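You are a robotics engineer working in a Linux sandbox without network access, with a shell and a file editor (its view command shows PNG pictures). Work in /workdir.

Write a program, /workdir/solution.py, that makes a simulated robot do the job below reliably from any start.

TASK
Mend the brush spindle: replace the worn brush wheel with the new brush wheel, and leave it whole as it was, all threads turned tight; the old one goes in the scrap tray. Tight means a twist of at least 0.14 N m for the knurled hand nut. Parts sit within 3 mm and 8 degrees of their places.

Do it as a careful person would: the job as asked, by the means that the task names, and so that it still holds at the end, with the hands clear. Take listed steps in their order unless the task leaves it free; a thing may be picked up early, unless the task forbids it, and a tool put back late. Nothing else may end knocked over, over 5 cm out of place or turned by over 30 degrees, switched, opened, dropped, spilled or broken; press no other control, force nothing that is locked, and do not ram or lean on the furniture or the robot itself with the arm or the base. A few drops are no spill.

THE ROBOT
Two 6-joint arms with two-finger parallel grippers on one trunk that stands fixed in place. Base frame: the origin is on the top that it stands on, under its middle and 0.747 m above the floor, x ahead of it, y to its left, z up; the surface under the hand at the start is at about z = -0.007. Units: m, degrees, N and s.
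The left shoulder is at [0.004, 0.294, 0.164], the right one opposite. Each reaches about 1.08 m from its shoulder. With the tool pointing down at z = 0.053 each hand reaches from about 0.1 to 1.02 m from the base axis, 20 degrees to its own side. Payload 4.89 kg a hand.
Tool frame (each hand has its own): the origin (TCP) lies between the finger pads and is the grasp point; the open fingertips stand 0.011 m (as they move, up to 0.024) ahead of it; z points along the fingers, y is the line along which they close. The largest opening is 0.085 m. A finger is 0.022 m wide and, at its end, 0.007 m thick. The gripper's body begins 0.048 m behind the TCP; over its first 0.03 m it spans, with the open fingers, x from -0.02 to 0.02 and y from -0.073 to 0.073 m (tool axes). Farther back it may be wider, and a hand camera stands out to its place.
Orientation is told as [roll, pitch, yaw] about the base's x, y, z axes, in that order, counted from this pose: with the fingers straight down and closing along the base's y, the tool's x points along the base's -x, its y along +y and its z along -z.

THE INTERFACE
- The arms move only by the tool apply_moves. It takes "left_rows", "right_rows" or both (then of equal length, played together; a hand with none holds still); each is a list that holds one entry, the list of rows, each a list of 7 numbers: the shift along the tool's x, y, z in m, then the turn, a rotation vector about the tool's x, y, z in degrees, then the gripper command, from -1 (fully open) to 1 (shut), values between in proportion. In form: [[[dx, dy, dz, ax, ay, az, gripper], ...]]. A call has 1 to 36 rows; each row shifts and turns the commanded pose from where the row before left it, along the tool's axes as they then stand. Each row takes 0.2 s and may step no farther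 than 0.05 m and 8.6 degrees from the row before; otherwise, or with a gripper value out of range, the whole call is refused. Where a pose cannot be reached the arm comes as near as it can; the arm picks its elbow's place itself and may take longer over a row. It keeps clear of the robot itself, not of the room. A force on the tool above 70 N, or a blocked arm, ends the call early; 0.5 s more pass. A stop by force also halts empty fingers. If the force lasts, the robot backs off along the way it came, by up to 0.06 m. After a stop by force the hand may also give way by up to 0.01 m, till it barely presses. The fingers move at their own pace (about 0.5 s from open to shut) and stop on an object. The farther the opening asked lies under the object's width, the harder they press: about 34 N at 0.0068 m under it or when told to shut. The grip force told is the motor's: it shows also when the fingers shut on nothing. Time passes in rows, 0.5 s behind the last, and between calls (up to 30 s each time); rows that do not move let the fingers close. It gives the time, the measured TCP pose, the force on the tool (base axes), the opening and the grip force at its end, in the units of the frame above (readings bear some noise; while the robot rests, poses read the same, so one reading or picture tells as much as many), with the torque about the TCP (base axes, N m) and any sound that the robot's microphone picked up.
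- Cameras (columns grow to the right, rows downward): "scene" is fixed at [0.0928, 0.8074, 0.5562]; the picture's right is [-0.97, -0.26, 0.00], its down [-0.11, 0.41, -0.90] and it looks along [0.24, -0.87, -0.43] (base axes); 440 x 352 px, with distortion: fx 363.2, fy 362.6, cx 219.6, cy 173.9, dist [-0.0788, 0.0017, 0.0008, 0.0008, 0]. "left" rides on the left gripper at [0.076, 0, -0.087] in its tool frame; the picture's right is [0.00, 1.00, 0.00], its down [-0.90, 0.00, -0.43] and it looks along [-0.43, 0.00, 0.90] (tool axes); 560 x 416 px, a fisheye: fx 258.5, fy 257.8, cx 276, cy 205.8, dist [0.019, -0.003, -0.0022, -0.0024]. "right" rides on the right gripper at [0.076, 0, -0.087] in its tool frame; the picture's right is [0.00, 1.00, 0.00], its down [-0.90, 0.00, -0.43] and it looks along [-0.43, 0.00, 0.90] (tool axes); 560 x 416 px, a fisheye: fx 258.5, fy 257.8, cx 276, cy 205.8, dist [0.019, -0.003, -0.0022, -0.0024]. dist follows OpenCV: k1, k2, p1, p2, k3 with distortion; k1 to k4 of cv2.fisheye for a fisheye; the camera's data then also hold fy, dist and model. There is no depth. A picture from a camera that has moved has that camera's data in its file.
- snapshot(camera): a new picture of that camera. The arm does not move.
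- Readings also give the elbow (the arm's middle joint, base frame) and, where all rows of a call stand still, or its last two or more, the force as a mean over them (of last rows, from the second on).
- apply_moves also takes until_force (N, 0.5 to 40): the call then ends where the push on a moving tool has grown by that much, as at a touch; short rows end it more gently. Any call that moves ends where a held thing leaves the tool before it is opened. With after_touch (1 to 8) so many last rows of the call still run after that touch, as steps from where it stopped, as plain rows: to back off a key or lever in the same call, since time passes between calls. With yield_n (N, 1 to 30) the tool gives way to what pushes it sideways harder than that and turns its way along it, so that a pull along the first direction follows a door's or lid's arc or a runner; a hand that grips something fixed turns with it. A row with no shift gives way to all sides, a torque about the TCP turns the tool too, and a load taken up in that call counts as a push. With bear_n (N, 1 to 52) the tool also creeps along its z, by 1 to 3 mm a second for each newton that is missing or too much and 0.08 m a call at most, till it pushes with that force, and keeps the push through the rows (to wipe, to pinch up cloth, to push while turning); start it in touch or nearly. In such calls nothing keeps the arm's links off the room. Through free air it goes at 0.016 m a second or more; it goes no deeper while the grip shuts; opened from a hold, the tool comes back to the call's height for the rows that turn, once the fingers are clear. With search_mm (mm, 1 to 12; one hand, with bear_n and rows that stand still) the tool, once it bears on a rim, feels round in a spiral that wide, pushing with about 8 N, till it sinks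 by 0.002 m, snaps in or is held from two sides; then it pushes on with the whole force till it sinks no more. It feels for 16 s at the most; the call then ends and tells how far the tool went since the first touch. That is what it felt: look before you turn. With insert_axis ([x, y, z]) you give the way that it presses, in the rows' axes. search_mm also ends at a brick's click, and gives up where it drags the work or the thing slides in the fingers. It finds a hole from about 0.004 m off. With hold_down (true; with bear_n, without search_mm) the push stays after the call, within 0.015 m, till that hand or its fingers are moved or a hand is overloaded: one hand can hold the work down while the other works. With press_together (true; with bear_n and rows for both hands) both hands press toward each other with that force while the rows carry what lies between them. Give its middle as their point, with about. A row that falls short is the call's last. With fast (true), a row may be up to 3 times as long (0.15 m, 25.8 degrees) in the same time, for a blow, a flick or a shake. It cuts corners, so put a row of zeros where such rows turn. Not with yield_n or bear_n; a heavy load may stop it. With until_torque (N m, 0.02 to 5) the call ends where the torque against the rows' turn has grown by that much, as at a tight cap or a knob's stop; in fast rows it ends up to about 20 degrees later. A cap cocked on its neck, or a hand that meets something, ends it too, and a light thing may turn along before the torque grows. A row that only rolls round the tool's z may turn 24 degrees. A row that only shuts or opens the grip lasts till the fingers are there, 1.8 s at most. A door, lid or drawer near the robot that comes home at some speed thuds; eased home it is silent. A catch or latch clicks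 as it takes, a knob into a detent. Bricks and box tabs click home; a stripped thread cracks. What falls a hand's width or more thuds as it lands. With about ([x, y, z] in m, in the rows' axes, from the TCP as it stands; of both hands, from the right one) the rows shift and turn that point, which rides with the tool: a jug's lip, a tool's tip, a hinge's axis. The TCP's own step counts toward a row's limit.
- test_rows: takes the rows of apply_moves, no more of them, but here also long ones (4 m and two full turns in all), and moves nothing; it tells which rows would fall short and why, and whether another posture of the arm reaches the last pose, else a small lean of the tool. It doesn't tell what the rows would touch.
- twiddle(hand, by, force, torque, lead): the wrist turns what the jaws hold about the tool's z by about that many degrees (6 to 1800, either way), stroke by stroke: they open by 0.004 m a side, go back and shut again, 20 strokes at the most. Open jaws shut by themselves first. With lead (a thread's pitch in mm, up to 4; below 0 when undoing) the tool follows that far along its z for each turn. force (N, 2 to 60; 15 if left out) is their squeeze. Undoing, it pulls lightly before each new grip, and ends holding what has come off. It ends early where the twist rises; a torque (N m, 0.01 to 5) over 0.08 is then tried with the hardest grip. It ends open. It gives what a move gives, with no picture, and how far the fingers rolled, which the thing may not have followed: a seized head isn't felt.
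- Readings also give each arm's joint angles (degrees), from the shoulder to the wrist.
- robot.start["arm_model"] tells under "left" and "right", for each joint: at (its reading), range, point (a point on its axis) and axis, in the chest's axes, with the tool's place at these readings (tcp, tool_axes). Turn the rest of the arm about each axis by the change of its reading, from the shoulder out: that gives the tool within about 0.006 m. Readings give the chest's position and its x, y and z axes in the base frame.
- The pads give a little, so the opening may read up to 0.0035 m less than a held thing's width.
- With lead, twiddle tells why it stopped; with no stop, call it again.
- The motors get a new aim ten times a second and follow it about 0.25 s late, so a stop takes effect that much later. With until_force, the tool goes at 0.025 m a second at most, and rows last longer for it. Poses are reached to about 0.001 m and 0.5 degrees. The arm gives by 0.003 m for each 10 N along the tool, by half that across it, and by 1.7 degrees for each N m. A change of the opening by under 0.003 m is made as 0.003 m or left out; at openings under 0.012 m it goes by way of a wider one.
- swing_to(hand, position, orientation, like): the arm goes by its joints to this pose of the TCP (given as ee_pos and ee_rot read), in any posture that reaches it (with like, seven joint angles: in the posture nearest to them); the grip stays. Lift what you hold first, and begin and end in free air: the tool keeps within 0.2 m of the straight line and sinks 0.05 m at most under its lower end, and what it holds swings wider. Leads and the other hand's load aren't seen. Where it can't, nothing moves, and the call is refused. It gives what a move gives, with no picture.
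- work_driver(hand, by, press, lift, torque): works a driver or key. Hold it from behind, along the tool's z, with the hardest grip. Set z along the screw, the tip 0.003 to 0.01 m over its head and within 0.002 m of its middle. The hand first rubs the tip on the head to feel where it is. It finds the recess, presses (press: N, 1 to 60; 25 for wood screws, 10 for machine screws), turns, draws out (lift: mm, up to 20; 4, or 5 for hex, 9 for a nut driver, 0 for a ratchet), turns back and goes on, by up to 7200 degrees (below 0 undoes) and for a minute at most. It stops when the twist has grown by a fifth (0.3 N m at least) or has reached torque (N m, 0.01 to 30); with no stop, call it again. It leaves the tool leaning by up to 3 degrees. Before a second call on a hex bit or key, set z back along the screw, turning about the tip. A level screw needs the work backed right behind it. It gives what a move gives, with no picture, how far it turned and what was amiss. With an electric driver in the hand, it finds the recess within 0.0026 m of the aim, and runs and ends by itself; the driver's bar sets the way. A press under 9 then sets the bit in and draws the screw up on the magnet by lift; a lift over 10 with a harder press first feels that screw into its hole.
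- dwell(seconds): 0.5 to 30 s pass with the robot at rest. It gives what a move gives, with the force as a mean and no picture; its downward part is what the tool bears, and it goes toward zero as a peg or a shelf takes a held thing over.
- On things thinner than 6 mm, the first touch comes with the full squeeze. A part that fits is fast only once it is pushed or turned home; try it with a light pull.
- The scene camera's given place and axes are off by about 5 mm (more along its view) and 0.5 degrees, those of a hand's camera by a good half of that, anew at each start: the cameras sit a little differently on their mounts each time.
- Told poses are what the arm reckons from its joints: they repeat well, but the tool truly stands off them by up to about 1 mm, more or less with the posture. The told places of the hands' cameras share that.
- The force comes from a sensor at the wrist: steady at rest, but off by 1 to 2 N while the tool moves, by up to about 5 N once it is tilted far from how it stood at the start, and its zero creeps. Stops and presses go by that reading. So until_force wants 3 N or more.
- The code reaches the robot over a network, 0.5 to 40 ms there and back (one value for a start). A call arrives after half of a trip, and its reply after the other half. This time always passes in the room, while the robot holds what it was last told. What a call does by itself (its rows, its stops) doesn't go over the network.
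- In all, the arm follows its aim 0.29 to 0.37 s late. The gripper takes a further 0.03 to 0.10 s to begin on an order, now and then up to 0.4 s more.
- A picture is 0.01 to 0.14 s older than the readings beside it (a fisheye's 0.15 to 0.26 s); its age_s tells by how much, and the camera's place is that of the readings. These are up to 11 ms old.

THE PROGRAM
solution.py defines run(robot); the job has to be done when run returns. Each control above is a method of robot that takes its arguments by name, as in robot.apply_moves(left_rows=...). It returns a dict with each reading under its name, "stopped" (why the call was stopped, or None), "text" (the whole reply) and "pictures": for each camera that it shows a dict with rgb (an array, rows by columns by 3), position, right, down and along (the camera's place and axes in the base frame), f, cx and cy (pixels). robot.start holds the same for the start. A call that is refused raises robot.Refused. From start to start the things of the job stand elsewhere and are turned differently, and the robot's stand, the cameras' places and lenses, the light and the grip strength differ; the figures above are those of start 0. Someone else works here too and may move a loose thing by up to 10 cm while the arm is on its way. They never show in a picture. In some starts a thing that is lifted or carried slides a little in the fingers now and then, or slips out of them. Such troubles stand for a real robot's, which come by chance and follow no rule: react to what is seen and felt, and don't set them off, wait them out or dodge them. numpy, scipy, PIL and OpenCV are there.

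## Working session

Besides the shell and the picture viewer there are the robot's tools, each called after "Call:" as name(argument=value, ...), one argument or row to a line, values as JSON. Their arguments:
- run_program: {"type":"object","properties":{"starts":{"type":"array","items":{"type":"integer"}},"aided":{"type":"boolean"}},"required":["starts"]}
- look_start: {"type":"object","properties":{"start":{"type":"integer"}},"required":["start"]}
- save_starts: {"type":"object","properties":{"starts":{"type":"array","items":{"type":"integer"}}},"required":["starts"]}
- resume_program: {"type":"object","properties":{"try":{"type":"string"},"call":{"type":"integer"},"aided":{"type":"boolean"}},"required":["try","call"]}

Start 0 reads:
time: 0.0
left_ee_pos: [0.4656, 0.0918, 0.4003]
left_ee_rot: [0.0, 0.0, 0.1]
left_wrist_force: [-0.3, -0.3, 0.0]
left_ft_torque: [0.03, -0.04, 0.0]
left_opening: 0.0851
left_gripper_force: 0.1
left_joint angles: [24.1, 2.1, 0.0, 80.0, 82.1, 90.0, 24.1]
left_elbow: [0.0721, 0.4071, 0.5891]
right_ee_pos: [0.54, -0.3679, 0.3662]
right_ee_rot: [0.0, 0.1, 0.0]
right_wrist_force: [0.2, -0.1, -0.1]
right_ft_torque: [0.01, 0.03, 0.0]
right_opening: 0.0851
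right_gripper_force: 0.0
right_joint angles: [-9.9, -3.7, 0.0, 90.8, 87.0, 90.0, -9.9]
right_elbow: [0.034, -0.4079, 0.588]
chest position: [0.0001, -0.0002, 0.1638]
chest axes: [[1.0, 0.0002, 0.0], [-0.0002, 1.0, 0.0], [0.0, 0.0, 1.0]]
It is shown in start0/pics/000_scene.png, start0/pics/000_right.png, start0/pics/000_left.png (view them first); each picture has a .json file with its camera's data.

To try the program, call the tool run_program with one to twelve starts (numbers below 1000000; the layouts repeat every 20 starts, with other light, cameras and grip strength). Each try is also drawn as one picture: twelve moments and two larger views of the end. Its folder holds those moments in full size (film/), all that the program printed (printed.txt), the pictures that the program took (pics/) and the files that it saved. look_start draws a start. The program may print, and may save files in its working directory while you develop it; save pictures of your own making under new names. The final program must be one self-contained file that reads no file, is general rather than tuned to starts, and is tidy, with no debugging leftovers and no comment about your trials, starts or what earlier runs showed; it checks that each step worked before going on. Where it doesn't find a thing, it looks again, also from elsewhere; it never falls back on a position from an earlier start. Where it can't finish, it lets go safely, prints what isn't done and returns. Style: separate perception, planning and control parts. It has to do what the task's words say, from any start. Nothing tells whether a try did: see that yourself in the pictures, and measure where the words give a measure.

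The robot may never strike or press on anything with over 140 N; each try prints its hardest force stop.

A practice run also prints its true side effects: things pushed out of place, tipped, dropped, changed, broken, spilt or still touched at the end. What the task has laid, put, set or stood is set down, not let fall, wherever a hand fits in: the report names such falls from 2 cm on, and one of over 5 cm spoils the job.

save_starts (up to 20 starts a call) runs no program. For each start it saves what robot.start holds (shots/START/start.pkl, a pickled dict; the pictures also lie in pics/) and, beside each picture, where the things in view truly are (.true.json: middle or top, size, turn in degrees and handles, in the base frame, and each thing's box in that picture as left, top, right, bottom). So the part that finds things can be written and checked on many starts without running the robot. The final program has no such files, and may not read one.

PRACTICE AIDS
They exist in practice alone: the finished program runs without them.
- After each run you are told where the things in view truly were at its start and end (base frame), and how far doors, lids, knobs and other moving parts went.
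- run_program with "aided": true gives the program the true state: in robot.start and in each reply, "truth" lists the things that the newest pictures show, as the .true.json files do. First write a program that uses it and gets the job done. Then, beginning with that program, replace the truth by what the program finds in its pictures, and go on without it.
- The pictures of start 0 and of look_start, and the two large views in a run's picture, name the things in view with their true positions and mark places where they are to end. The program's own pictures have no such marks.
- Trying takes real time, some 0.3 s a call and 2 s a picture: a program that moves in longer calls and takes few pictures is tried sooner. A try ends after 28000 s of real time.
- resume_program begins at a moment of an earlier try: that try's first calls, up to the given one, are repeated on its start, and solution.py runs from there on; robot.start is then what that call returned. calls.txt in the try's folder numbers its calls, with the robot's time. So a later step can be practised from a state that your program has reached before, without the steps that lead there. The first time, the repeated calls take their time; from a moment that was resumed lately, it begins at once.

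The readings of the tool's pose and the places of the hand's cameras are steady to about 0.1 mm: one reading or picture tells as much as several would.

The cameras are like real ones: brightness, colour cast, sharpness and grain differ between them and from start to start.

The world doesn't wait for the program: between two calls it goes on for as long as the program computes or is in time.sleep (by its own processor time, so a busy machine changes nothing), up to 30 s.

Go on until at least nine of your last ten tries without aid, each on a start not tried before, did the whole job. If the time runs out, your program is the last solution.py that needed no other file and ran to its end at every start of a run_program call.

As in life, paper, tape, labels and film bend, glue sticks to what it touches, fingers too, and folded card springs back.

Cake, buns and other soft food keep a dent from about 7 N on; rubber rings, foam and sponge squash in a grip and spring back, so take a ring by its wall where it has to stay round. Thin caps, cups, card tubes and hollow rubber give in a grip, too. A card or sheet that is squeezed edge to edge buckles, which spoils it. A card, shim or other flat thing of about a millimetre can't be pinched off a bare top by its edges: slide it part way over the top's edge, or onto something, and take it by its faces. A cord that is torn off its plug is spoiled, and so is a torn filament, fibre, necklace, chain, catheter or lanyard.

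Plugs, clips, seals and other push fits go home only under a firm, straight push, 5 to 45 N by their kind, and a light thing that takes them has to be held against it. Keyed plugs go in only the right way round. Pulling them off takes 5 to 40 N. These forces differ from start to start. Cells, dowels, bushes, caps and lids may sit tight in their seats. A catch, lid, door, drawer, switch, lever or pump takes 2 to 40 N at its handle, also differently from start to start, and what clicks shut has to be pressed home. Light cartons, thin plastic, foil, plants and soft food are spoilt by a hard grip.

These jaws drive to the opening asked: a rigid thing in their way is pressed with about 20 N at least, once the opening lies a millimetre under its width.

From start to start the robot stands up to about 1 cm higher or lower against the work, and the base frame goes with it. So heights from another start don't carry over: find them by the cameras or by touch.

```bash
cd /workdir; ls -laR . | head -50; cat start0/pics/*.json; nproc; python3 -c "import cv2,scipy,numpy;print(cv2.__version__,scipy.__version__,numpy.__version__)"
```

```text
.:
total 16
drwxr-xr-x  4 agent agent 4096 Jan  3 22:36 .
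drwxr-xr-x 22 root  root  4096 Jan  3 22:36 ..
drwxr-xr-x  2 agent agent 4096 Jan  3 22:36 pics
drwxr-xr-x  3 agent agent 4096 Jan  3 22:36 start0

./pics:
total 8
drwxr-xr-x 2 agent agent 4096 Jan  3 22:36 .
drwxr-xr-x 4 agent agent 4096 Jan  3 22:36 ..

./start0:
total 12
drwxr-xr-x 3 agent agent 4096 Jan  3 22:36 .
drwxr-xr-x 4 agent agent 4096 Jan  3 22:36 ..
drwxr-xr-x 2 agent agent 4096 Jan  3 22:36 pics

./start0/pics:
total 828
drwxr-xr-x 2 agent agent   4096 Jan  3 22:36 .
drwxr-xr-x 3 agent agent   4096 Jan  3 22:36 ..
-rw-r--r-- 1 agent agent    270 Jan  1  1970 000_left.json
-rw-r--r-- 1 agent agent 303285 Jan  1  1970 000_left.png
-rw-r--r-- 1 agent agent    272 Jan  1  1970 000_right.json
-rw-r--r-- 1 agent agent 281395 Jan  1  1970 000_right.png
-rw-r--r-- 1 agent agent    277 Jan  1  1970 000_scene.json
-rw-r--r-- 1 agent agent 234401 Jan  1  1970 000_scene.png
{"position": [0.389, 0.0912, 0.4862], "right": [-0.002, 1.0, -0.0009], "down": [0.9031, 0.0022, 0.4294], "along": [0.4294, 0.0001, -0.9031], "f": 258.5, "cx": 276.0, "cy": 205.8, "fy": 257.8, "dist": [0.019, -0.003, -0.0022, -0.0024], "model": "fisheye", "age_s": 0.172}{"position": [0.465, -0.3683, 0.4533], "right": [-0.0013, 1.0, -0.0004], "down": [0.9033, 0.0013, 0.4288], "along": [0.4288, 0.0001, -0.9033], "f": 258.5, "cx": 276.0, "cy": 205.8, "fy": 257.8, "dist": [0.019, -0.003, -0.0022, -0.0024], "model": "fisheye", "age_s": 0.189}{"position": [0.0928, 0.8074, 0.5562], "right": [-0.9655, -0.2606, 0.0], "down": [-0.1116, 0.4134, -0.9037], "along": [0.2355, -0.8725, -0.4282], "f": 363.2, "cx": 219.6, "cy": 173.9, "fy": 362.6, "dist": [-0.0788, 0.0017, 0.0008, 0.0008, 0], "model": "radial", "age_s": 0.037}2
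4.12.0 1.16.1 2.3.5
```

View /workdir/start0/pics/000_scene.png

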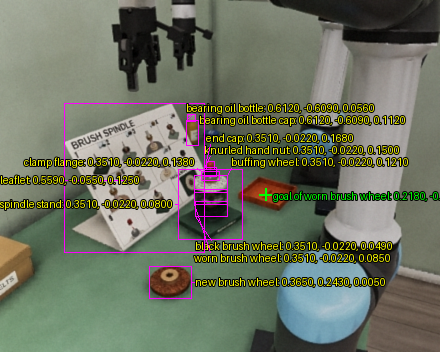

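View /workdir/start0/pics/000_right.png

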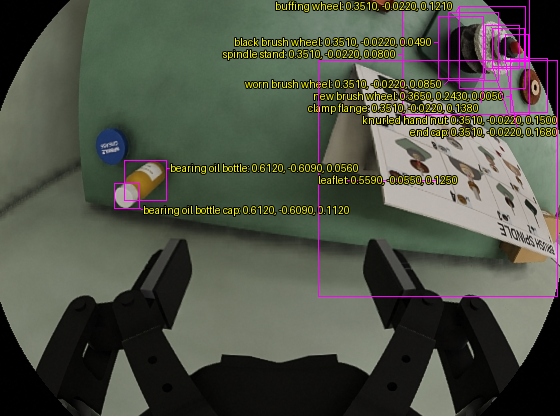

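View /workdir/start0/pics/000_left.png

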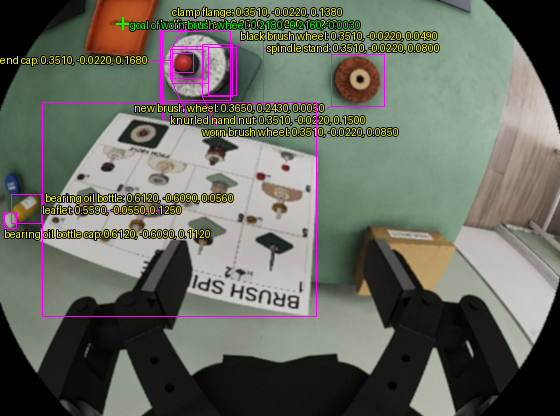

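Call:
save_starts(
  starts=[0,1,2,3,4,5,6,7,8,9,10,11,12,13,14,15,16,17,18,19],
)

```text
shots/0: start.pkl, pics/000_scene.true.json, pics/000_right.true.json, pics/000_left.true.json
shots/1: start.pkl, pics/000_scene.true.json, pics/000_right.true.json, pics/000_left.true.json
shots/2: start.pkl, pics/000_scene.true.json, pics/000_right.true.json, pics/000_left.true.json
shots/3: start.pkl, pics/000_scene.true.json, pics/000_right.true.json, pics/000_left.true.json
shots/4: start.pkl, pics/000_scene.true.json, pics/000_right.true.json, pics/000_left.true.json
shots/5: start.pkl, pics/000_scene.true.json, pics/000_right.true.json, pics/000_left.true.json
shots/6: start.pkl, pics/000_scene.true.json, pics/000_right.true.json, pics/000_left.true.json
shots/7: start.pkl, pics/000_scene.true.json, pics/000_right.true.json, pics/000_left.true.json
shots/8: start.pkl, pics/000_scene.true.json, pics/000_right.true.json, pics/000_left.true.json
shots/9: start.pkl, pics/000_scene.true.json, pics/000_right.true.json, pics/000_left.true.json
shots/10: start.pkl, pics/000_scene.true.json, pics/000_right.true.json, pics/000_left.true.json
shots/11: start.pkl, pics/000_scene.true.json, pics/000_right.true.json, pics/000_left.true.json
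shots/12: start.pkl, pics/000_scene.true.json, pics/000_right.true.json, pics/000_left.true.json
shots/13: start.pkl, pics/000_scene.true.json, pics/000_right.true.json, pics/000_left.true.json
shots/14: start.pkl, pics/000_scene.true.json, pics/000_right.true.json, pics/000_left.true.json
shots/15: start.pkl, pics/000_scene.true.json, pics/000_right.true.json, pics/000_left.true.json
shots/16: start.pkl, pics/000_scene.true.json, pics/000_right.true.json, pics/000_left.true.json
shots/17: start.pkl, pics/000_scene.true.json, pics/000_right.true.json, pics/000_left.true.json
shots/18: start.pkl, pics/000_scene.true.json, pics/000_right.true.json, pics/000_left.true.json
shots/19: start.pkl, pics/000_scene.true.json, pics/000_right.true.json, pics/000_left.true.json
```

```bash
cd /workdir; ls shots/0 shots/0/pics; cat shots/0/pics/000_scene.true.json; echo; python3 -c "
import pickle
d=pickle.load(open('shots/0/start.pkl','rb'))
for k,v in d.items():
    if k!='pictures': print(k,':',v)
for k,v in d['pictures'].items(): print(k,{a:(b if a!='rgb' else b.shape) for a,b in v.items()})
"
```

```text
shots/0:
pics
start.pkl

shots/0/pics:
000_left.json
000_left.png
000_left.true.json
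000_right.json
000_right.png
000_right.true.json
000_scene.json
000_scene.png
000_scene.true.json
{"time_s": 0.0, "things": [{"name": "spindle stand", "centre": [0.351, -0.022, 0.08], "size": [0.15, 0.12, 0.176], "yaw": -117.0, "tilt": 0, "foot_top_z": [-0.007, 0.168], "box": [178, 169, 242, 239]}, {"name": "black brush wheel", "centre": [0.351, -0.022, 0.049], "size": [0.091, 0.091, 0.025], "yaw": -117.0, "tilt": 0, "foot_top_z": [0.037, 0.062], "box": [195, 201, 227, 216]}, {"name": "new brush wheel", "centre": [0.365, 0.243, 0.005], "size": [0.091, 0.091, 0.025], "yaw": -32.0, "tilt": 0, "foot_top_z": [-0.007, 0.018], "box": [149, 266, 191, 298]}, {"name": "buffing wheel", "centre": [0.351, -0.022, 0.121], "size": [0.091, 0.091, 0.025], "yaw": -117.0, "tilt": 0, "foot_top_z": [0.108, 0.133], "box": [194, 175, 227, 192]}, {"name": "clamp flange", "centre": [0.351, -0.022, 0.138], "size": [0.045, 0.045, 0.009], "yaw": -117.0, "tilt": 0, "foot_top_z": [0.133, 0.142], "box": [201, 171, 219, 180]}, {"name": "knurled hand nut", "centre": [0.351, -0.022, 0.15], "size": [0.035, 0.035, 0.014], "yaw": -117.0, "tilt": 0, "foot_top_z": [0.143, 0.157], "box": [204, 167, 216, 176]}, {"name": "end cap", "centre": [0.351, -0.022, 0.168], "size": [0.021, 0.021, 0.016], "yaw": -117.0, "tilt": 0, "foot_top_z": [0.16, 0.176], "box": [206, 161, 214, 169]}, {"name": "worn brush wheel", "centre": [0.351, -0.022, 0.085], "size": [0.091, 0.091, 0.025], "yaw": -117.0, "tilt": 0, "foot_top_z": [0.072, 0.097], "box": [194, 189, 227, 204]}, {"name": "scrap tray inside", "top": [0.218, -0.216, -0.003], "size": [0.132, 0.132], "yaw": -108.0}, {"name": "bearing oil bottle cap", "centre": [0.612, -0.609, 0.112], "size": [0.035, 0.035, 0.02], "yaw": -100.0, "tilt": 0, "foot_top_z": [0.102, 0.122], "box":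 [187, 114, 195, 121]}, {"name": "leaflet", "centre": [0.559, -0.055, 0.125], "size": [0.42, 0.193, 0.265], "yaw": -105.0, "tilt": 0, "foot_top_z": [-0.007, 0.258], "box": [64, 103, 204, 252]}, {"name": "bearing oil bottle", "centre": [0.612, -0.609, 0.056], "size": [0.048, 0.048, 0.126], "yaw": -100.0, "tilt": 0, "foot_top_z": [-0.007, 0.119], "box": [186, 120, 198, 145]}]}
stopped : None
text : time: 0.0
left_ee_pos: [0.4656, 0.0918, 0.4003]
left_ee_rot: [0.0, 0.0, 0.1]
left_wrist_force: [-0.3, -0.3, 0.0]
left_ft_torque: [0.03, -0.04, 0.0]
left_opening: 0.0851
left_gripper_force: 0.1
left_joint angles: [24.1, 2.1, 0.0, 80.0, 82.1, 90.0, 24.1]
left_elbow: [0.0721, 0.4071, 0.5891]
right_ee_pos: [0.54, -0.3679, 0.3662]
right_ee_rot: [0.0, 0.1, 0.0]
right_wrist_force: [0.2, -0.1, -0.1]
right_ft_torque: [0.01, 0.03, 0.0]
right_opening: 0.0851
right_gripper_force: 0.0
right_joint angles: [-9.9, -3.7, 0.0, 90.8, 87.0, 90.0, -9.9]
right_elbow: [0.034, -0.4079, 0.588]
chest position: [0.0001, -0.0002, 0.1638]
chest axes: [[1.0, 0.0002, 0.0], [-0.0002, 1.0, 0.0], [0.0, 0.0, 1.0]]
time : 0.0
left_ee_pos : [0.4656, 0.0918, 0.4003]
left_ee_rot : [0.0, 0.0, 0.1]
left_wrist_force : [-0.3, -0.3, 0.0]
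left_ft_torque : [0.03, -0.04, 0.0]
left_opening : 0.0851
left_gripper_force : 0.1
left_joint angles : [24.1, 2.1, 0.0, 80.0, 82.1, 90.0, 24.1]
left_elbow : [0.0721, 0.4071, 0.5891]
right_ee_pos : [0.54, -0.3679, 0.3662]
right_ee_rot : [0.0, 0.1, 0.0]
right_wrist_force : [0.2, -0.1, -0.1]
right_ft_torque : [0.01, 0.03, 0.0]
right_opening : 0.0851
right_gripper_force : 0.0
right_joint angles : [-9.9, -3.7, 0.0, 90.8, 87.0, 90.0, -9.9]
right_elbow : [0.034, -0.4079, 0.588]
chest position : [0.0001, -0.0002, 0.1638]
chest axes : [[1.0, 0.0002, 0.0], [-0.0002, 1.0, 0.0], [0.0, 0.0, 1.0]]
arm_model : {'left': {'at': [24.07, 2.14, 0.01, 80.0, 82.13, 89.95, 24.11], 'range': [[-170.0, 170.0], [-95.0, 112.0], [0.0, 0.0], [2.0, 164.0], [-66.0, 273.0], [-170.0, 170.0], [-175.0, 175.0]], 'point': [[0.06, 0.42, 0.0], [0.0037, 0.294, 0.0], [0.0037, 0.294, 0.0], [0.0717, 0.4071, 0.4247], [0.4262, 0.2488, 0.4783], [0.3744, 0.1328, 0.4783], [0.4657, 0.092, 0.3783]], 'axis': [[0.0, 0.0, -1.0], [0.4078, 0.9131, 0.0], [0.0, 0.0, 0.0], [0.4078, 0.9131, 0.0], [-0.4078, -0.9131, 0.0], [0.9131, -0.4078, -0.0002], [0.0005, 0.0007, 1.0]], 'slides': [False, False, False, False, False, False, False], 'tcp': [0.4656, 0.0919, 0.2363], 'tool_axes': [[-1.0, -0.0008, 0.0005], [-0.0008, 1.0, -0.0007], [-0.0005, -0.0007, -1.0]]}, 'right': {'at': [-9.9, -3.72, 0.0, 90.75, 86.97, 90.03, -9.89], 'range': [[-170.0, 170.0], [-95.0, 112.0], [0.0, 0.0], [2.0, 164.0], [-66.0, 273.0], [-170.0, 170.0], [-175.0, 175.0]], 'point': [[0.06, -0.42, 0.0], [0.0837, -0.2841, 0.0], [0.0837, -0.2841, 0.0], [0.034, -0.4084, 0.4241], [0.4197, -0.4757, 0.4444], [0.4415, -0.3506, 0.4444], [0.5399, -0.3678, 0.3443]], 'axis': [[0.0, 0.0, 1.0], [0.1719, 0.9851, 0.0], [0.0, 0.0, 0.0], [0.1719, 0.9851, 0.0], [-0.1719, -0.9851, 0.0],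 [-0.9851, 0.1719, 0.001], [-0.0011, -0.0003, -1.0]], 'slides': [False, False, False, False, False, False, False], 'tcp': [0.5398, -0.3678, 0.2023], 'tool_axes': [[-1.0, 0.0002, 0.0011], [0.0002, 1.0, -0.0003], [-0.0011, -0.0003, -1.0]]}}
scene {'position': array([0.0928, 0.8074, 0.5562]), 'right': array([-0.9655, -0.2606,  0.    ]), 'down': array([-0.1116,  0.4134, -0.9037]), 'along': array([ 0.2355, -0.8725, -0.4282]), 'f': 363.2, 'cx': 219.6, 'cy': 173.9, 'fy': 362.6, 'dist': array([-0.0788,  0.0017,  0.0008,  0.0008,  0.    ]), 'model': 'radial', 'age_s': 0.037, 'rgb': (352, 440, 3)}
right {'position': array([ 0.465 , -0.3683,  0.4533]), 'right': array([-1.3e-03,  1.0e+00, -4.0e-04]), 'down': array([0.9033, 0.0013, 0.4288]), 'along': array([ 4.288e-01,  1.000e-04, -9.033e-01]), 'f': 258.5, 'cx': 276.0, 'cy': 205.8, 'fy': 257.8, 'dist': array([ 0.019 , -0.003 , -0.0022, -0.0024]), 'model': 'fisheye', 'age_s': 0.189, 'rgb': (416, 560, 3)}
left {'position': array([0.389 , 0.0912, 0.4862]), 'right': array([-2.e-03,  1.e+00, -9.e-04]), 'down': array([0.9031, 0.0022, 0.4294]), 'along': array([ 4.294e-01,  1.000e-04, -9.031e-01]), 'f': 258.5, 'cx': 276.0, 'cy': 205.8, 'fy': 257.8, 'dist': array([ 0.019 , -0.003 , -0.0022, -0.0024]), 'model': 'fisheye', 'age_s': 0.172, 'rgb': (416, 560, 3)}
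```

```bash
cd /workdir; mkdir -p v; python3 -c "
import pickle,numpy as np,cv2
for cam in ['scene','left','right']:
    ims=[pickle.load(open(f'shots/{i}/start.pkl','rb'))['pictures'][cam]['rgb'] for i in range(20)]
    ims=[cv2.putText(np.ascontiguousarray(m),str(i),(5,25),0,0.8,(255,255,0),2) for i,m in enumerate(ims)]
    M=np.vstack([np.hstack(ims[r*4:r*4+4]) for r in range(5)])
    cv2.imwrite(f'v/all_{cam}.png',M[...,::-1])
"
```

```text
(no output)
```

View /workdir/v/all_scene.png

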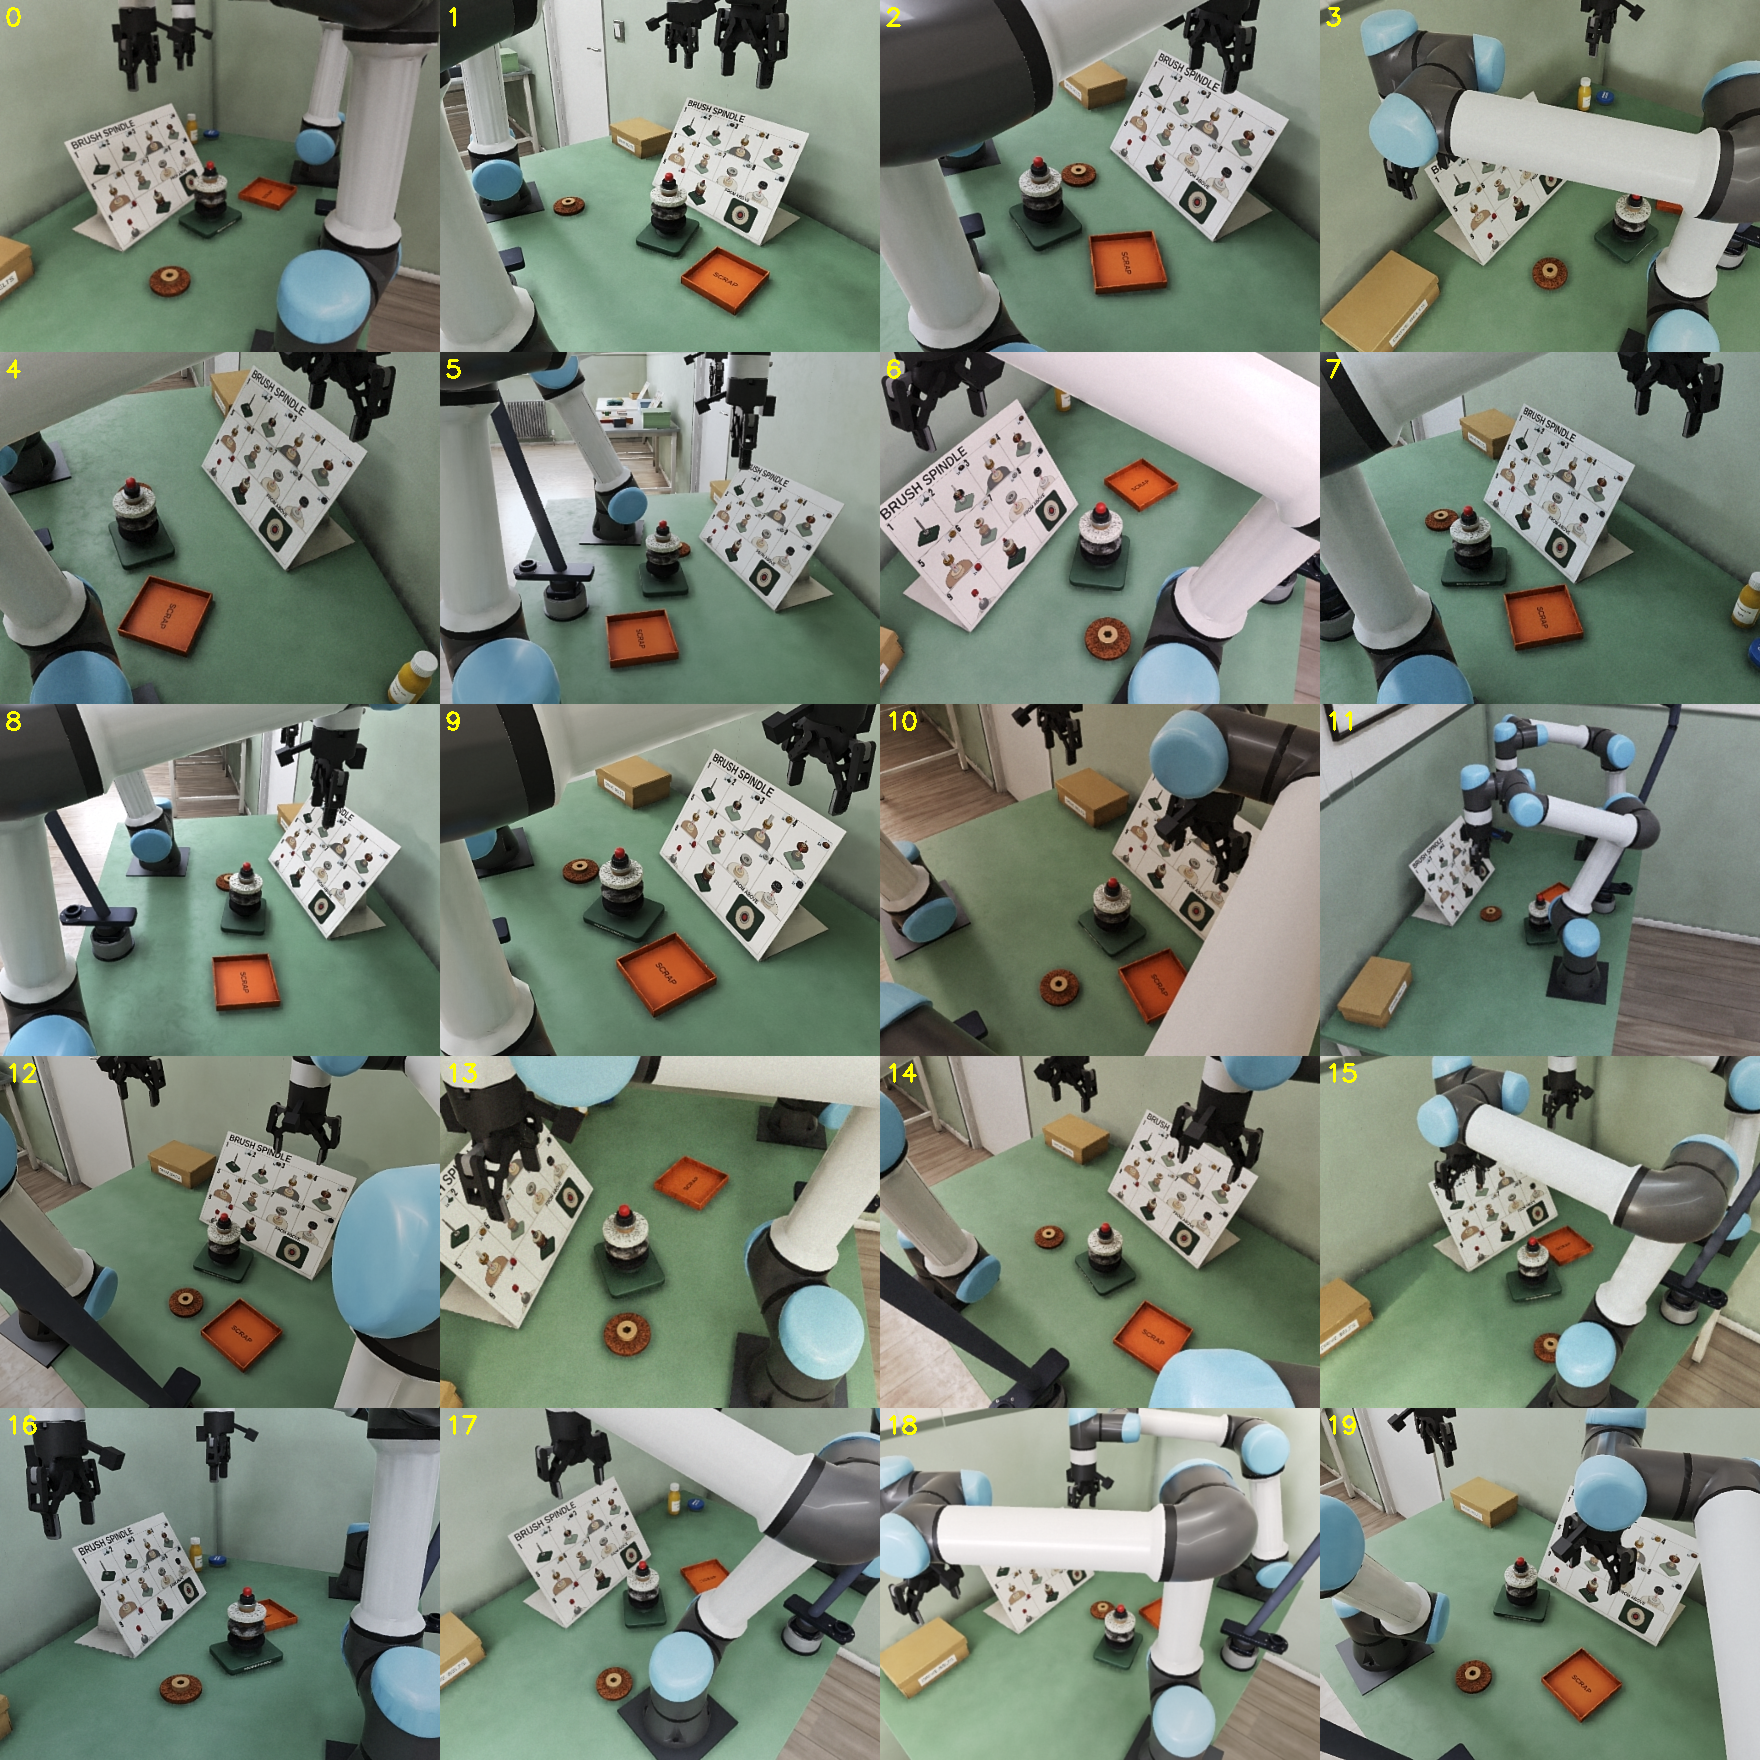

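```bash
cd /workdir; python3 -c "
import json,pickle
names=set()
for i in range(20):
    T={}
    for c in ['scene','left','right']:
        for t in json.load(open(f'shots/{i}/pics/000_{c}.true.json'))['things']: T[t['name']]=t
    names|=set(T)
    d=pickle.load(open(f'shots/{i}/start.pkl','rb'))
    print(i,'L',d['left_ee_pos'],d['left_ee_rot'],'R',d['right_ee_pos'],d['right_ee_rot'])
    s=''
    for n in ['spindle stand','new brush wheel','scrap tray inside','leaflet']:
        t=T.get(n)
        if t: s+=f'  {n[:7]} {t.get(\"centre\",t.get(\"top\"))} {t[\"yaw\"]:.0f}'
    print(s)
    s=''
    for n in ['spindle stand','black brush wheel','worn brush wheel','buffing wheel','clamp flange','knurled hand nut','end cap']:
        t=T.get(n)
        if t: s+=f'  {n[:5]} {t[\"foot_top_z\"]} d{t[\"size\"][0]} {t[\"yaw\"]:.0f}'
    if i<5: print(s)
print(names)
"
```

```text
0 L [0.4656, 0.0918, 0.4003] [0.0, 0.0, 0.1] R [0.54, -0.3679, 0.3662] [0.0, 0.1, 0.0]
  spindle [0.351, -0.022, 0.08] -117  new bru [0.365, 0.243, 0.005] -32  scrap t [0.218, -0.216, -0.003] -108  leaflet [0.559, -0.055, 0.125] -105
  spind [-0.007, 0.168] d0.15 -117  black [0.037, 0.062] d0.091 -117  worn  [0.072, 0.097] d0.091 -117  buffi [0.108, 0.133] d0.091 -117  clamp [0.133, 0.142] d0.045 -117  knurl [0.143, 0.157] d0.035 -117  end c [0.16, 0.176] d0.021 -117
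1 L [0.5663, 0.2691, 0.396] [0.0, 0.0, 0.0] R [0.4407, -0.1766, 0.46] [0.0, -0.1, 0.0]
  spindle [0.43, 0.059, 0.085] -142  new bru [0.227, 0.304, 0.01] -107  scrap t [0.469, -0.144, 0.001] -67  leaflet [0.65, 0.148, 0.13] -74
  spind [-0.003, 0.173] d0.15 -142  black [0.041, 0.066] d0.091 -142  worn  [0.077, 0.102] d0.091 -142  buffi [0.113, 0.138] d0.091 -142  clamp [0.138, 0.147] d0.045 -142  knurl [0.148, 0.162] d0.035 -142  end c [0.165, 0.181] d0.021 -142
2 L [0.4652, 0.3133, 0.4147] [0.0, 0.0, 0.0] R [0.4529, -0.1429, 0.4117] [0.0, 0.0, 0.0]
  spindle [0.209, 0.055, 0.088] -79  new bru [0.337, 0.188, 0.013] 160  scrap t [0.33, -0.124, 0.004] -105  leaflet [0.589, 0.084, 0.133] -80
  spind [0.0, 0.176] d0.15 -79  black [0.044, 0.069] d0.091 -79  worn  [0.08, 0.105] d0.091 -79  buffi [0.116, 0.141] d0.091 -79  clamp [0.141, 0.15] d0.045 -79  knurl [0.151, 0.165] d0.035 -79  end c [0.168, 0.184] d0.021 -79
3 L [0.5725, 0.4218, 0.3764] [0.0, 0.0, 0.1] R [0.4587, -0.1221, 0.4339] [0.0, 0.0, 0.0]
  spindle [0.254, 0.073, 0.082] -109  new bru [0.386, 0.28, 0.007] -131  scrap t [0.153, -0.15, -0.002] -80  leaflet [0.616, 0.117, 0.127] -98
  spind [-0.006, 0.17] d0.15 -109  black [0.038, 0.063] d0.091 -109  worn  [0.074, 0.099] d0.091 -109  buffi [0.11, 0.135] d0.091 -109  clamp [0.135, 0.144] d0.045 -109  knurl [0.145, 0.159] d0.035 -109  end c [0.162, 0.178] d0.021 -109
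4 L [0.4598, 0.1161, 0.4135] [0.0, 0.0, 0.0] R [0.4793, -0.292, 0.421] [0.0, 0.0, 0.0]
  spindle [0.254, 0.011, 0.08] -92  new bru [0.291, 0.171, 0.005] -135  scrap t [0.235, -0.205, -0.004] -135  leaflet [0.596, 0.004, 0.125] -89
  spind [-0.008, 0.168] d0.15 -92  black [0.036, 0.061] d0.091 -92  worn  [0.072, 0.097] d0.091 -92  buffi [0.108, 0.133] d0.091 -92  clamp [0.133, 0.142] d0.045 -92  knurl [0.143, 0.157] d0.035 -92  end c [0.16, 0.176] d0.021 -92
5 L [0.3806, 0.4117, 0.4552] [0.0, -0.2, 0.0] R [0.3886, 0.0014, 0.3742] [0.0, 0.0, 0.0]
  spindle [0.235, 0.122, 0.081] -81  new bru [0.275, 0.291, 0.006] -82  scrap t [0.19, -0.107, -0.002] -78  leaflet [0.521, 0.227, 0.126] -68
6 L [0.4268, 0.3641, 0.4616] [0.0, -0.1, 0.0] R [0.474, -0.0254, 0.4321] [-0.1, 0.1, 0.0]
  spindle [0.343, 0.14, 0.082] -67  new bru [0.23, 0.299, 0.007] -117  scrap t [0.387, -0.137, -0.001] -110  leaflet [0.576, 0.224, 0.127] -88
7 L [0.4596, 0.1192, 0.4266] [-0.1, 0.0, 0.0] R [0.4992, -0.3584, 0.4585] [-0.1, 0.0, 0.0]
  spindle [0.32, -0.024, 0.082] -33  new bru [0.333, 0.199, 0.007] 66  scrap t [0.364, -0.239, -0.002] -112  leaflet [0.575, 0.013, 0.127] -89
8 L [0.4574, 0.3244, 0.4322] [-0.1, -0.1, 0.1] R [0.4728, -0.0368, 0.3957] [0.0, 0.0, 0.0]
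  spindle [0.349, 0.12, 0.082] -98  new bru [0.309, 0.282, 0.007] -148  scrap t [0.338, -0.115, -0.002] -85  leaflet [0.599, 0.256, 0.127] -74
9 L [0.5197, 0.2092, 0.3987] [0.0, 0.2, -0.2] R [0.5189, -0.2119, 0.3886] [0.0, 0.0, 0.0]
  spindle [0.312, 0.054, 0.08] -51  new bru [0.263, 0.246, 0.005] -49  scrap t [0.332, -0.131, -0.004] -80  leaflet [0.591, 0.044, 0.125] -85
10 L [0.4643, 0.3153, 0.3926] [0.0, 0.0, -0.4] R [0.4626, -0.108, 0.3895] [0.0, 0.0, 0.0]
  spindle [0.452, 0.096, 0.081] -88  new bru [0.253, 0.027, 0.006] 96  scrap t [0.443, -0.1, -0.003] -101  leaflet [0.716, 0.114, 0.126] -91
11 L [0.3713, 0.4209, 0.4536] [0.0, 0.0, 0.0] R [0.3879, 0.024, 0.4483] [0.2, 0.2, 0.0]
  spindle [0.232, 0.207, 0.087] -73  new bru [0.449, 0.143, 0.012] -115  scrap t [0.187, -0.012, 0.003] -128  leaflet [0.645, 0.017, 0.132] -99
12 L [0.431, 0.3595, 0.4474] [0.0, -0.1, 0.1] R [0.4752, -0.0248, 0.3869] [0.0, 0.0, 0.0]
  spindle [0.449, 0.137, 0.081] -83  new bru [0.271, 0.149, 0.005] -28  scrap t [0.261, -0.018, -0.003] -105  leaflet [0.64, 0.083, 0.125] -99
13 L [0.4692, 0.4241, 0.4013] [0.0, 0.0, 0.0] R [0.4748, -0.009, 0.3898] [0.0, 0.0, 0.0]
  spindle [0.407, 0.209, 0.082] -57  new bru [0.366, 0.372, 0.007] 82  scrap t [0.315, -0.089, -0.002] -114  leaflet [0.664, 0.19, 0.127] -92
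14 L [0.4694, 0.3066, 0.3969] [-0.2, 0.0, 0.1] R [0.3774, -0.0927, 0.4448] [0.1, -0.1, 0.0]
  spindle [0.368, 0.116, 0.08] -110  new bru [0.357, 0.322, 0.004] 152  scrap t [0.277, -0.105, -0.004] -89  leaflet [0.68, 0.091, 0.124] -105
15 L [0.4463, 0.3406, 0.4096] [0.0, -0.1, 0.0] R [0.4701, -0.0657, 0.4279] [0.0, 0.0, 0.0]
  spindle [0.394, 0.168, 0.085] -127  new bru [0.212, 0.326, 0.009] -130  scrap t [0.425, -0.036, 0.001] -108  leaflet [0.663, 0.025, 0.129] -96
16 L [0.5796, 0.3823, 0.3864] [0.0, 0.0, 0.0] R [0.4666, -0.0876, 0.4061] [0.0, 0.0, 0.0]
  spindle [0.355, 0.084, 0.084] -139  new bru [0.463, 0.252, 0.009] 138  scrap t [0.344, -0.127, 0.001] -137  leaflet [0.679, -0.06, 0.129] -98
17 L [0.3853, 0.408, 0.4388] [0.0, -0.2, 0.1] R [0.4742, 0.014, 0.4205] [0.0, 0.0, 0.0]
  spindle [0.377, 0.262, 0.079] -33  new bru [0.222, 0.479, 0.004] 164  scrap t [0.344, 0.015, -0.005] -107  leaflet [0.607, 0.304, 0.124] -75
18 L [0.5704, 0.5379, 0.3545] [0.0, 0.0, -0.1] R [0.5609, -0.0063, 0.3546] [0.0, 0.0, 0.0]
  spindle [0.339, 0.157, 0.079] -83  new bru [0.472, 0.031, 0.004] -172  scrap t [0.265, -0.061, -0.005] -113  leaflet [0.73, 0.055, 0.124] -95
19 L [0.3585, 0.4935, 0.4238] [0.0, 0.0, 0.0] R [0.3879, 0.0168, 0.364] [0.0, 0.0, 0.0]
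  spindle [0.443, 0.301, 0.084] -52  new bru [0.197, 0.19, 0.008] 151  scrap t [0.387, 0.001, 0.0] -91  leaflet [0.681, 0.172, 0.128] -81
{'end cap', 'bearing oil bottle cap', 'spares box', 'scrap tray inside', 'spindle stand', 'clamp flange', 'buffing wheel', 'spares box lid', 'leaflet', 'new brush wheel', 'black brush wheel', 'worn brush wheel', 'bearing oil bottle', 'scrap tray', 'knurled hand nut'}
```

```bash
cd /workdir; mkdir -p dev; cat > dev/lib.py <<'EOF'
import numpy as np, pickle, cv2
from scipy.spatial.transform import Rotation as Rot
DOWN=np.diag([-1.,1.,-1.])
def rmat(rpy): return Rot.from_euler('xyz',rpy,degrees=True).as_matrix()@DOWN
def gcmd(w): return float(np.clip(1-2*w/0.085,-1,1))
class Arm:
    def __init__(s,robot,side):
        s.r=robot; s.side=side; s.last=robot.start; s.g=gcmd(robot.start[side+'_opening']); s.n=0
        if robot.start[side+'_gripper_force']>5: s.g=1.
    @property
    def p(s): return np.array(s.last[s.side+'_ee_pos'])
    @property
    def rpy(s): return np.array(s.last[s.side+'_ee_rot'])
    @property
    def R(s): return rmat(s.rpy)
    def show(s,tag=''):
        L=s.last;k=s.side
        print(tag,'t',L['time'],'p',L[k+'_ee_pos'],'r',L[k+'_ee_rot'],'F',L[k+'_wrist_force'],'T',L[k+'_ft_torque'],'op',L[k+'_opening'],'gf',L[k+'_gripper_force'],'stop',L['stopped'],{a:b for a,b in L.items() if not a.startswith(('left_','right_','chest')) and a not in('text','pictures','truth','time','stopped','arm_model')})
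    def rows(s,rows,**kw):
        for i in range(0,len(rows),36):
            s.last=s.r.apply_moves(**{s.side+'_rows':[[list(map(float,x)) for x in rows[i:i+36]]]},**kw)
            if s.last['stopped']: break
        return s.last
    def go(s,p,rpy=None,step=0.04,ang=8.,hold=0,**kw):
        p0=s.p;R0=s.R;p=np.array(p,float);R1=R0 if rpy is None else rmat(rpy)
        rv=Rot.from_matrix(R0.T@R1).as_rotvec()
        n=max(1,int(np.ceil(max(np.linalg.norm(p-p0)/step,np.degrees(np.linalg.norm(rv))/ang))))
        rows=[]
        for i in range(n):
            Ri=R0@Rot.from_rotvec(rv*i/n).as_matrix()
            rows.append([*(Ri.T@(p-p0)/n),*np.degrees(rv/n),s.g])
        rows+=[[0]*6+[s.g]]*hold
        return s.rows(rows,**kw)
    def grip(s,w,n=1):
        s.g=gcmd(w); return s.rows([[0]*6+[s.g]]*n)
    def snap(s,name,cam=None):
        cam=cam or s.side
        r=s.r.snapshot(camera=cam); pic=r['pictures'][cam]
        pic=dict(pic); pic['ee_pos']=s.p; pic['ee_rot']=s.rpy; pic['truth']=r.get('truth'); pic['opening']=s.last[s.side+'_opening']
        pickle.dump(pic,open(name+'.pkl','wb')); cv2.imwrite(name+'.png',pic['rgb'][...,::-1]); return pic
def truth(r):
    t=r['truth']
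    if isinstance(t,dict): t=t.get('things',t)
    return {x['name']:x for x in t}
EOF
cat > dev/e1.py <<'EOF'
def run(robot):
    print(type(robot.start['truth']), str(robot.start['truth'])[:300])
    T=truth(robot.start)
    L=Arm(robot,'left')
    S=np.array(T['spindle stand']['centre']); N=np.array(T['new brush wheel']['centre']); F=np.array(T['leaflet']['centre'])
    L.go([0.40,-0.02,0.33],[0,-20,-15]); print(L.last['text']); print(L.last.keys(), L.last['pictures'].keys()); L.snap('leaf0')
    u=np.array([np.sin(np.radians(15)),np.cos(np.radians(15)),0])
    for j,(d,z) in enumerate([(0.0,0.28),(-0.045,0.225)]):
      for i,o in enumerate([0.11,-0.11]):
        L.go(np.array([0.50+d,-0.04,z])+u*o,[0,-20,-15]); L.show(); L.snap(f'leaf{j}{i}')
    L.go([S[0],S[1],0.3],[0,0,0]); L.snap('s0')
    L.go([S[0],S[1],0.21],[0,0,0]); L.snap('s1')
    L.go([S[0]-0.1,S[1],0.21],[0,0,0]); L.snap('s2')
    L.go([S[0]-0.1,S[1],0.12],[0,-40,0]); L.show(); L.snap('s3')
    L.go([S[0]-0.1,S[1],0.25],[0,0,0]);
    L.go([N[0],N[1],0.25],[0,0,0]); L.snap('n0')
    L.go([N[0]+0.03,N[1],0.06],[0,0,0]); L.snap('n1')
    L.go([N[0]+0.076,N[1],0.06],[0,0,0]); L.snap('n2')
    L.go([N[0],N[1],0.25],[0,0,0]);
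EOF
cat dev/lib.py dev/e1.py > solution.py
```

```text
(no output)
```

Call:
run_program(
  starts=[0],
  aided=true,
)

```text
start 0: the program ran to its end; ended at 24 s after 26 calls; force stops 0; side effects: none; picture: runs/002_start0/film.png
truly, at the start (base frame, m): spindle stand middle [0.351, -0.022, 0.08], turned -117.0 degrees; black brush wheel middle [0.351, -0.022, 0.049], turned -117.0 degrees; new brush wheel middle [0.365, 0.243, 0.005], turned -32.0 degrees; buffing wheel middle [0.351, -0.022, 0.121], turned -117.0 degrees; clamp flange middle [0.351, -0.022, 0.138], turned -117.0 degrees; knurled hand nut middle [0.351, -0.022, 0.15], turned -117.0 degrees; end cap middle [0.351, -0.022, 0.168], turned -117.0 degrees; worn brush wheel middle [0.351, -0.022, 0.085], turned -117.0 degrees; scrap tray inside top [0.218, -0.216, -0.003], turned -108.0 degrees; bearing oil bottle cap middle [0.612, -0.609, 0.112], turned -100.0 degrees; leaflet middle [0.559, -0.055, 0.125], turned -105.0 degrees; bearing oil bottle middle [0.612, -0.609, 0.056], turned -100.0 degrees
truly, at the end (base frame, m): spindle stand middle [0.351, -0.022, 0.08], turned -117.0 degrees; black brush wheel middle [0.351, -0.022, 0.049], turned -117.0 degrees; new brush wheel middle [0.365, 0.243, 0.005], turned -32.0 degrees; buffing wheel middle [0.351, -0.022, 0.121], turned -117.0 degrees; clamp flange middle [0.351, -0.022, 0.138], turned -117.0 degrees; knurled hand nut middle [0.351, -0.022, 0.15], turned -117.0 degrees; end cap middle [0.351, -0.022, 0.168], turned -117.0 degrees; worn brush wheel middle [0.351, -0.022, 0.085], turned -117.0 degrees; scrap tray inside top [0.218, -0.216, -0.003], turned -108.0 degrees; bearing oil bottle cap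 middle [0.612, -0.609, 0.112], turned -100.0 degrees; leaflet middle [0.559, -0.055, 0.125], turned -105.0 degrees; bearing oil bottle middle [0.612, -0.609, 0.056], turned -100.0 degrees
<class 'list'> [{'name': 'spindle stand', 'centre': [0.351, -0.022, 0.08], 'size': [0.15, 0.12, 0.176], 'yaw': -117.0, 'tilt': 0, 'foot_top_z': [-0.007, 0.168]}, {'name': 'black brush wheel', 'centre': [0.351, -0.022, 0.049], 'size': [0.091, 0.091, 0.025], 'yaw': -117.0, 'tilt': 0, 'foot_top_z': [0.037, 0.062]}, {
time: 1.5
left_ee_pos: [0.3997, -0.0194, 0.3302]
left_ee_rot: [0.2, -19.9, -15.1]
left_wrist_force: [-0.4, -1.1, 1.1]
left_ft_torque: [0.14, 0.02, 0.06]
left_opening: 0.0851
left_gripper_force: 0.1
left_joint angles: [42.4, -1.0, 0.0, 100.1, 116.7, 99.2, 25.9]
left_elbow: [0.05, 0.4202, 0.589]
right_ee_pos: [0.5399, -0.3679, 0.3661]
right_ee_rot: [0.0, 0.1, 0.0]
right_wrist_force: [-0.1, -0.2, 0.1]
right_ft_torque: [0.03, -0.01, 0.0]
right_opening: 0.0851
right_gripper_force: 0.0
right_joint angles: [-9.9, -3.7, 0.0, 90.7, 87.0, 90.0, -9.9]
right_elbow: [0.034, -0.4079, 0.588]
left joints allow a turn about the tool's z of: [200.0, -150.0]
chest position: [0.0001, -0.0002, 0.1638]
chest axes: [[1.0, 0.0, 0.0], [0.0, 1.0, 0.0], [0.0, 0.0, 1.0]]
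dict_keys(['stopped', 'text', 'time', 'left_ee_pos', 'left_ee_rot', 'left_wrist_force', 'left_ft_torque', 'left_opening', 'left_gripper_force', 'left_joint angles', 'left_elbow', 'right_ee_pos', 'right_ee_rot', 'right_wrist_force', 'right_ft_torque', 'right_opening', 'right_gripper_force', 'right_joint angles', 'right_elbow', "left joints allow a turn about the tool's z of", 'chest position', 'chest axes', 'truth', 'pictures']) dict_keys([])
 t 3.2 p [0.5288, 0.0654, 0.2792] r [0.0, -19.8, -15.2] F [-0.8, -1.3, 1.1] T [0.16, -0.06, 0.06] op 0.0851 gf 0.0 stop None {"left joints allow a turn about the tool's z of": [180.0, -160.0]}
 t 5.2 p [0.4722, -0.1462, 0.2804] r [-0.2, -20.0, -15.0] F [-0.3, -1.2, 1.0] T [0.13, 0.03, 0.06] op 0.0851 gf 0.0 stop None {"left joints allow a turn about the tool's z of": [200.0, -140.0]}
 t 7.1 p [0.4823, 0.0666, 0.2247] r [-0.1, -20.5, -14.9] F [-0.3, -1.1, 0.8] T [0.16, 0.0, 0.07] op 0.0851 gf 0.0 stop None {"left joints allow a turn about the tool's z of": [180.0, -160.0]}
 t 9.1 p [0.4274, -0.1463, 0.2255] r [0.0, -19.9, -14.7] F [-0.4, -1.5, 0.5] T [0.16, -0.01, 0.07] op 0.0851 gf 0.1 stop None {"left joints allow a turn about the tool's z of": [200.0, -140.0]}
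 t 15.2 p [0.2519, -0.0224, 0.1202] r [-0.1, -39.8, 0.0] F [-0.7, -2.5, 2.0] T [0.24, 0.11, 0.26] op 0.0851 gf 0.1 stop None {"left joints allow a turn about the tool's z of": [230.0, -110.0]}
```

```bash
cd /workdir; ls runs/002_start0 runs/002_start0/*/; cat > dev/mont.py <<'EOF'
import sys,cv2,numpy as np
out=sys.argv[1]; cols=int(sys.argv[2]); sc=float(sys.argv[3]); fs=sys.argv[4:]
ims=[cv2.resize(cv2.imread(f),None,fx=sc,fy=sc,interpolation=cv2.INTER_CUBIC) for f in fs]
h=max(m.shape[0] for m in ims); w=max(m.shape[1] for m in ims)
M=np.zeros((h*((len(ims)+cols-1)//cols),w*cols,3),np.uint8)
for i,m in enumerate(ims):
    cv2.putText(m,'/'.join(fs[i].split('/')[-2:]),(3,14),0,0.45,(0,255,255),1)
    M[i//cols*h:i//cols*h+m.shape[0],i%cols*w:i%cols*w+m.shape[1]]=m
cv2.imwrite(out,M)
EOF
cd runs/002_start0; python3 ../../dev/mont.py ../../v/a.png 2 1.7 leaf00.png leaf01.png leaf10.png leaf11.png;  python3 ../../dev/mont.py ../../v/b.png 2 1.5 s0.png s1.png s2.png s3.png n1.png n2.png; python3 -c "
import cv2
cv2.imwrite('/workdir/v/a.png',cv2.imread('/workdir/v/a.png')[::-1,::-1])"
```

```text
runs/002_start0:
calls.txt
film
film.png
leaf0.pkl
leaf0.png
leaf00.pkl
leaf00.png
leaf01.pkl
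leaf01.png
leaf10.pkl
leaf10.png
leaf11.pkl
leaf11.png
n0.pkl
n0.png
n1.pkl
n1.png
n2.pkl
n2.png
pics
printed.txt
s0.pkl
s0.png
s1.pkl
s1.png
s2.pkl
s2.png
s3.pkl
s3.png
solution.py

runs/002_start0/film/:
00_0s.png
01_0s.png
02_5s.png
03_5s.png
04_11s.png
05_11s.png
06_17s.png
07_17s.png
08_22s.png
09_22s.png
10_24s.png
11_24s.png

runs/002_start0/pics/:
000_left.json
000_left.png
000_right.json
000_right.png
000_scene.json
000_scene.png
002_left.json
002_left.png
004_left.json
004_left.png
007_left.json
007_left.png
009_left.json
009_left.png
011_left.json
011_left.png
014_left.json
014_left.png
016_left.json
016_left.png
018_left.json
018_left.png
020_left.json
020_left.png
024_left.json
024_left.png
026_left.json
026_left.png
029_left.json
029_left.png
```

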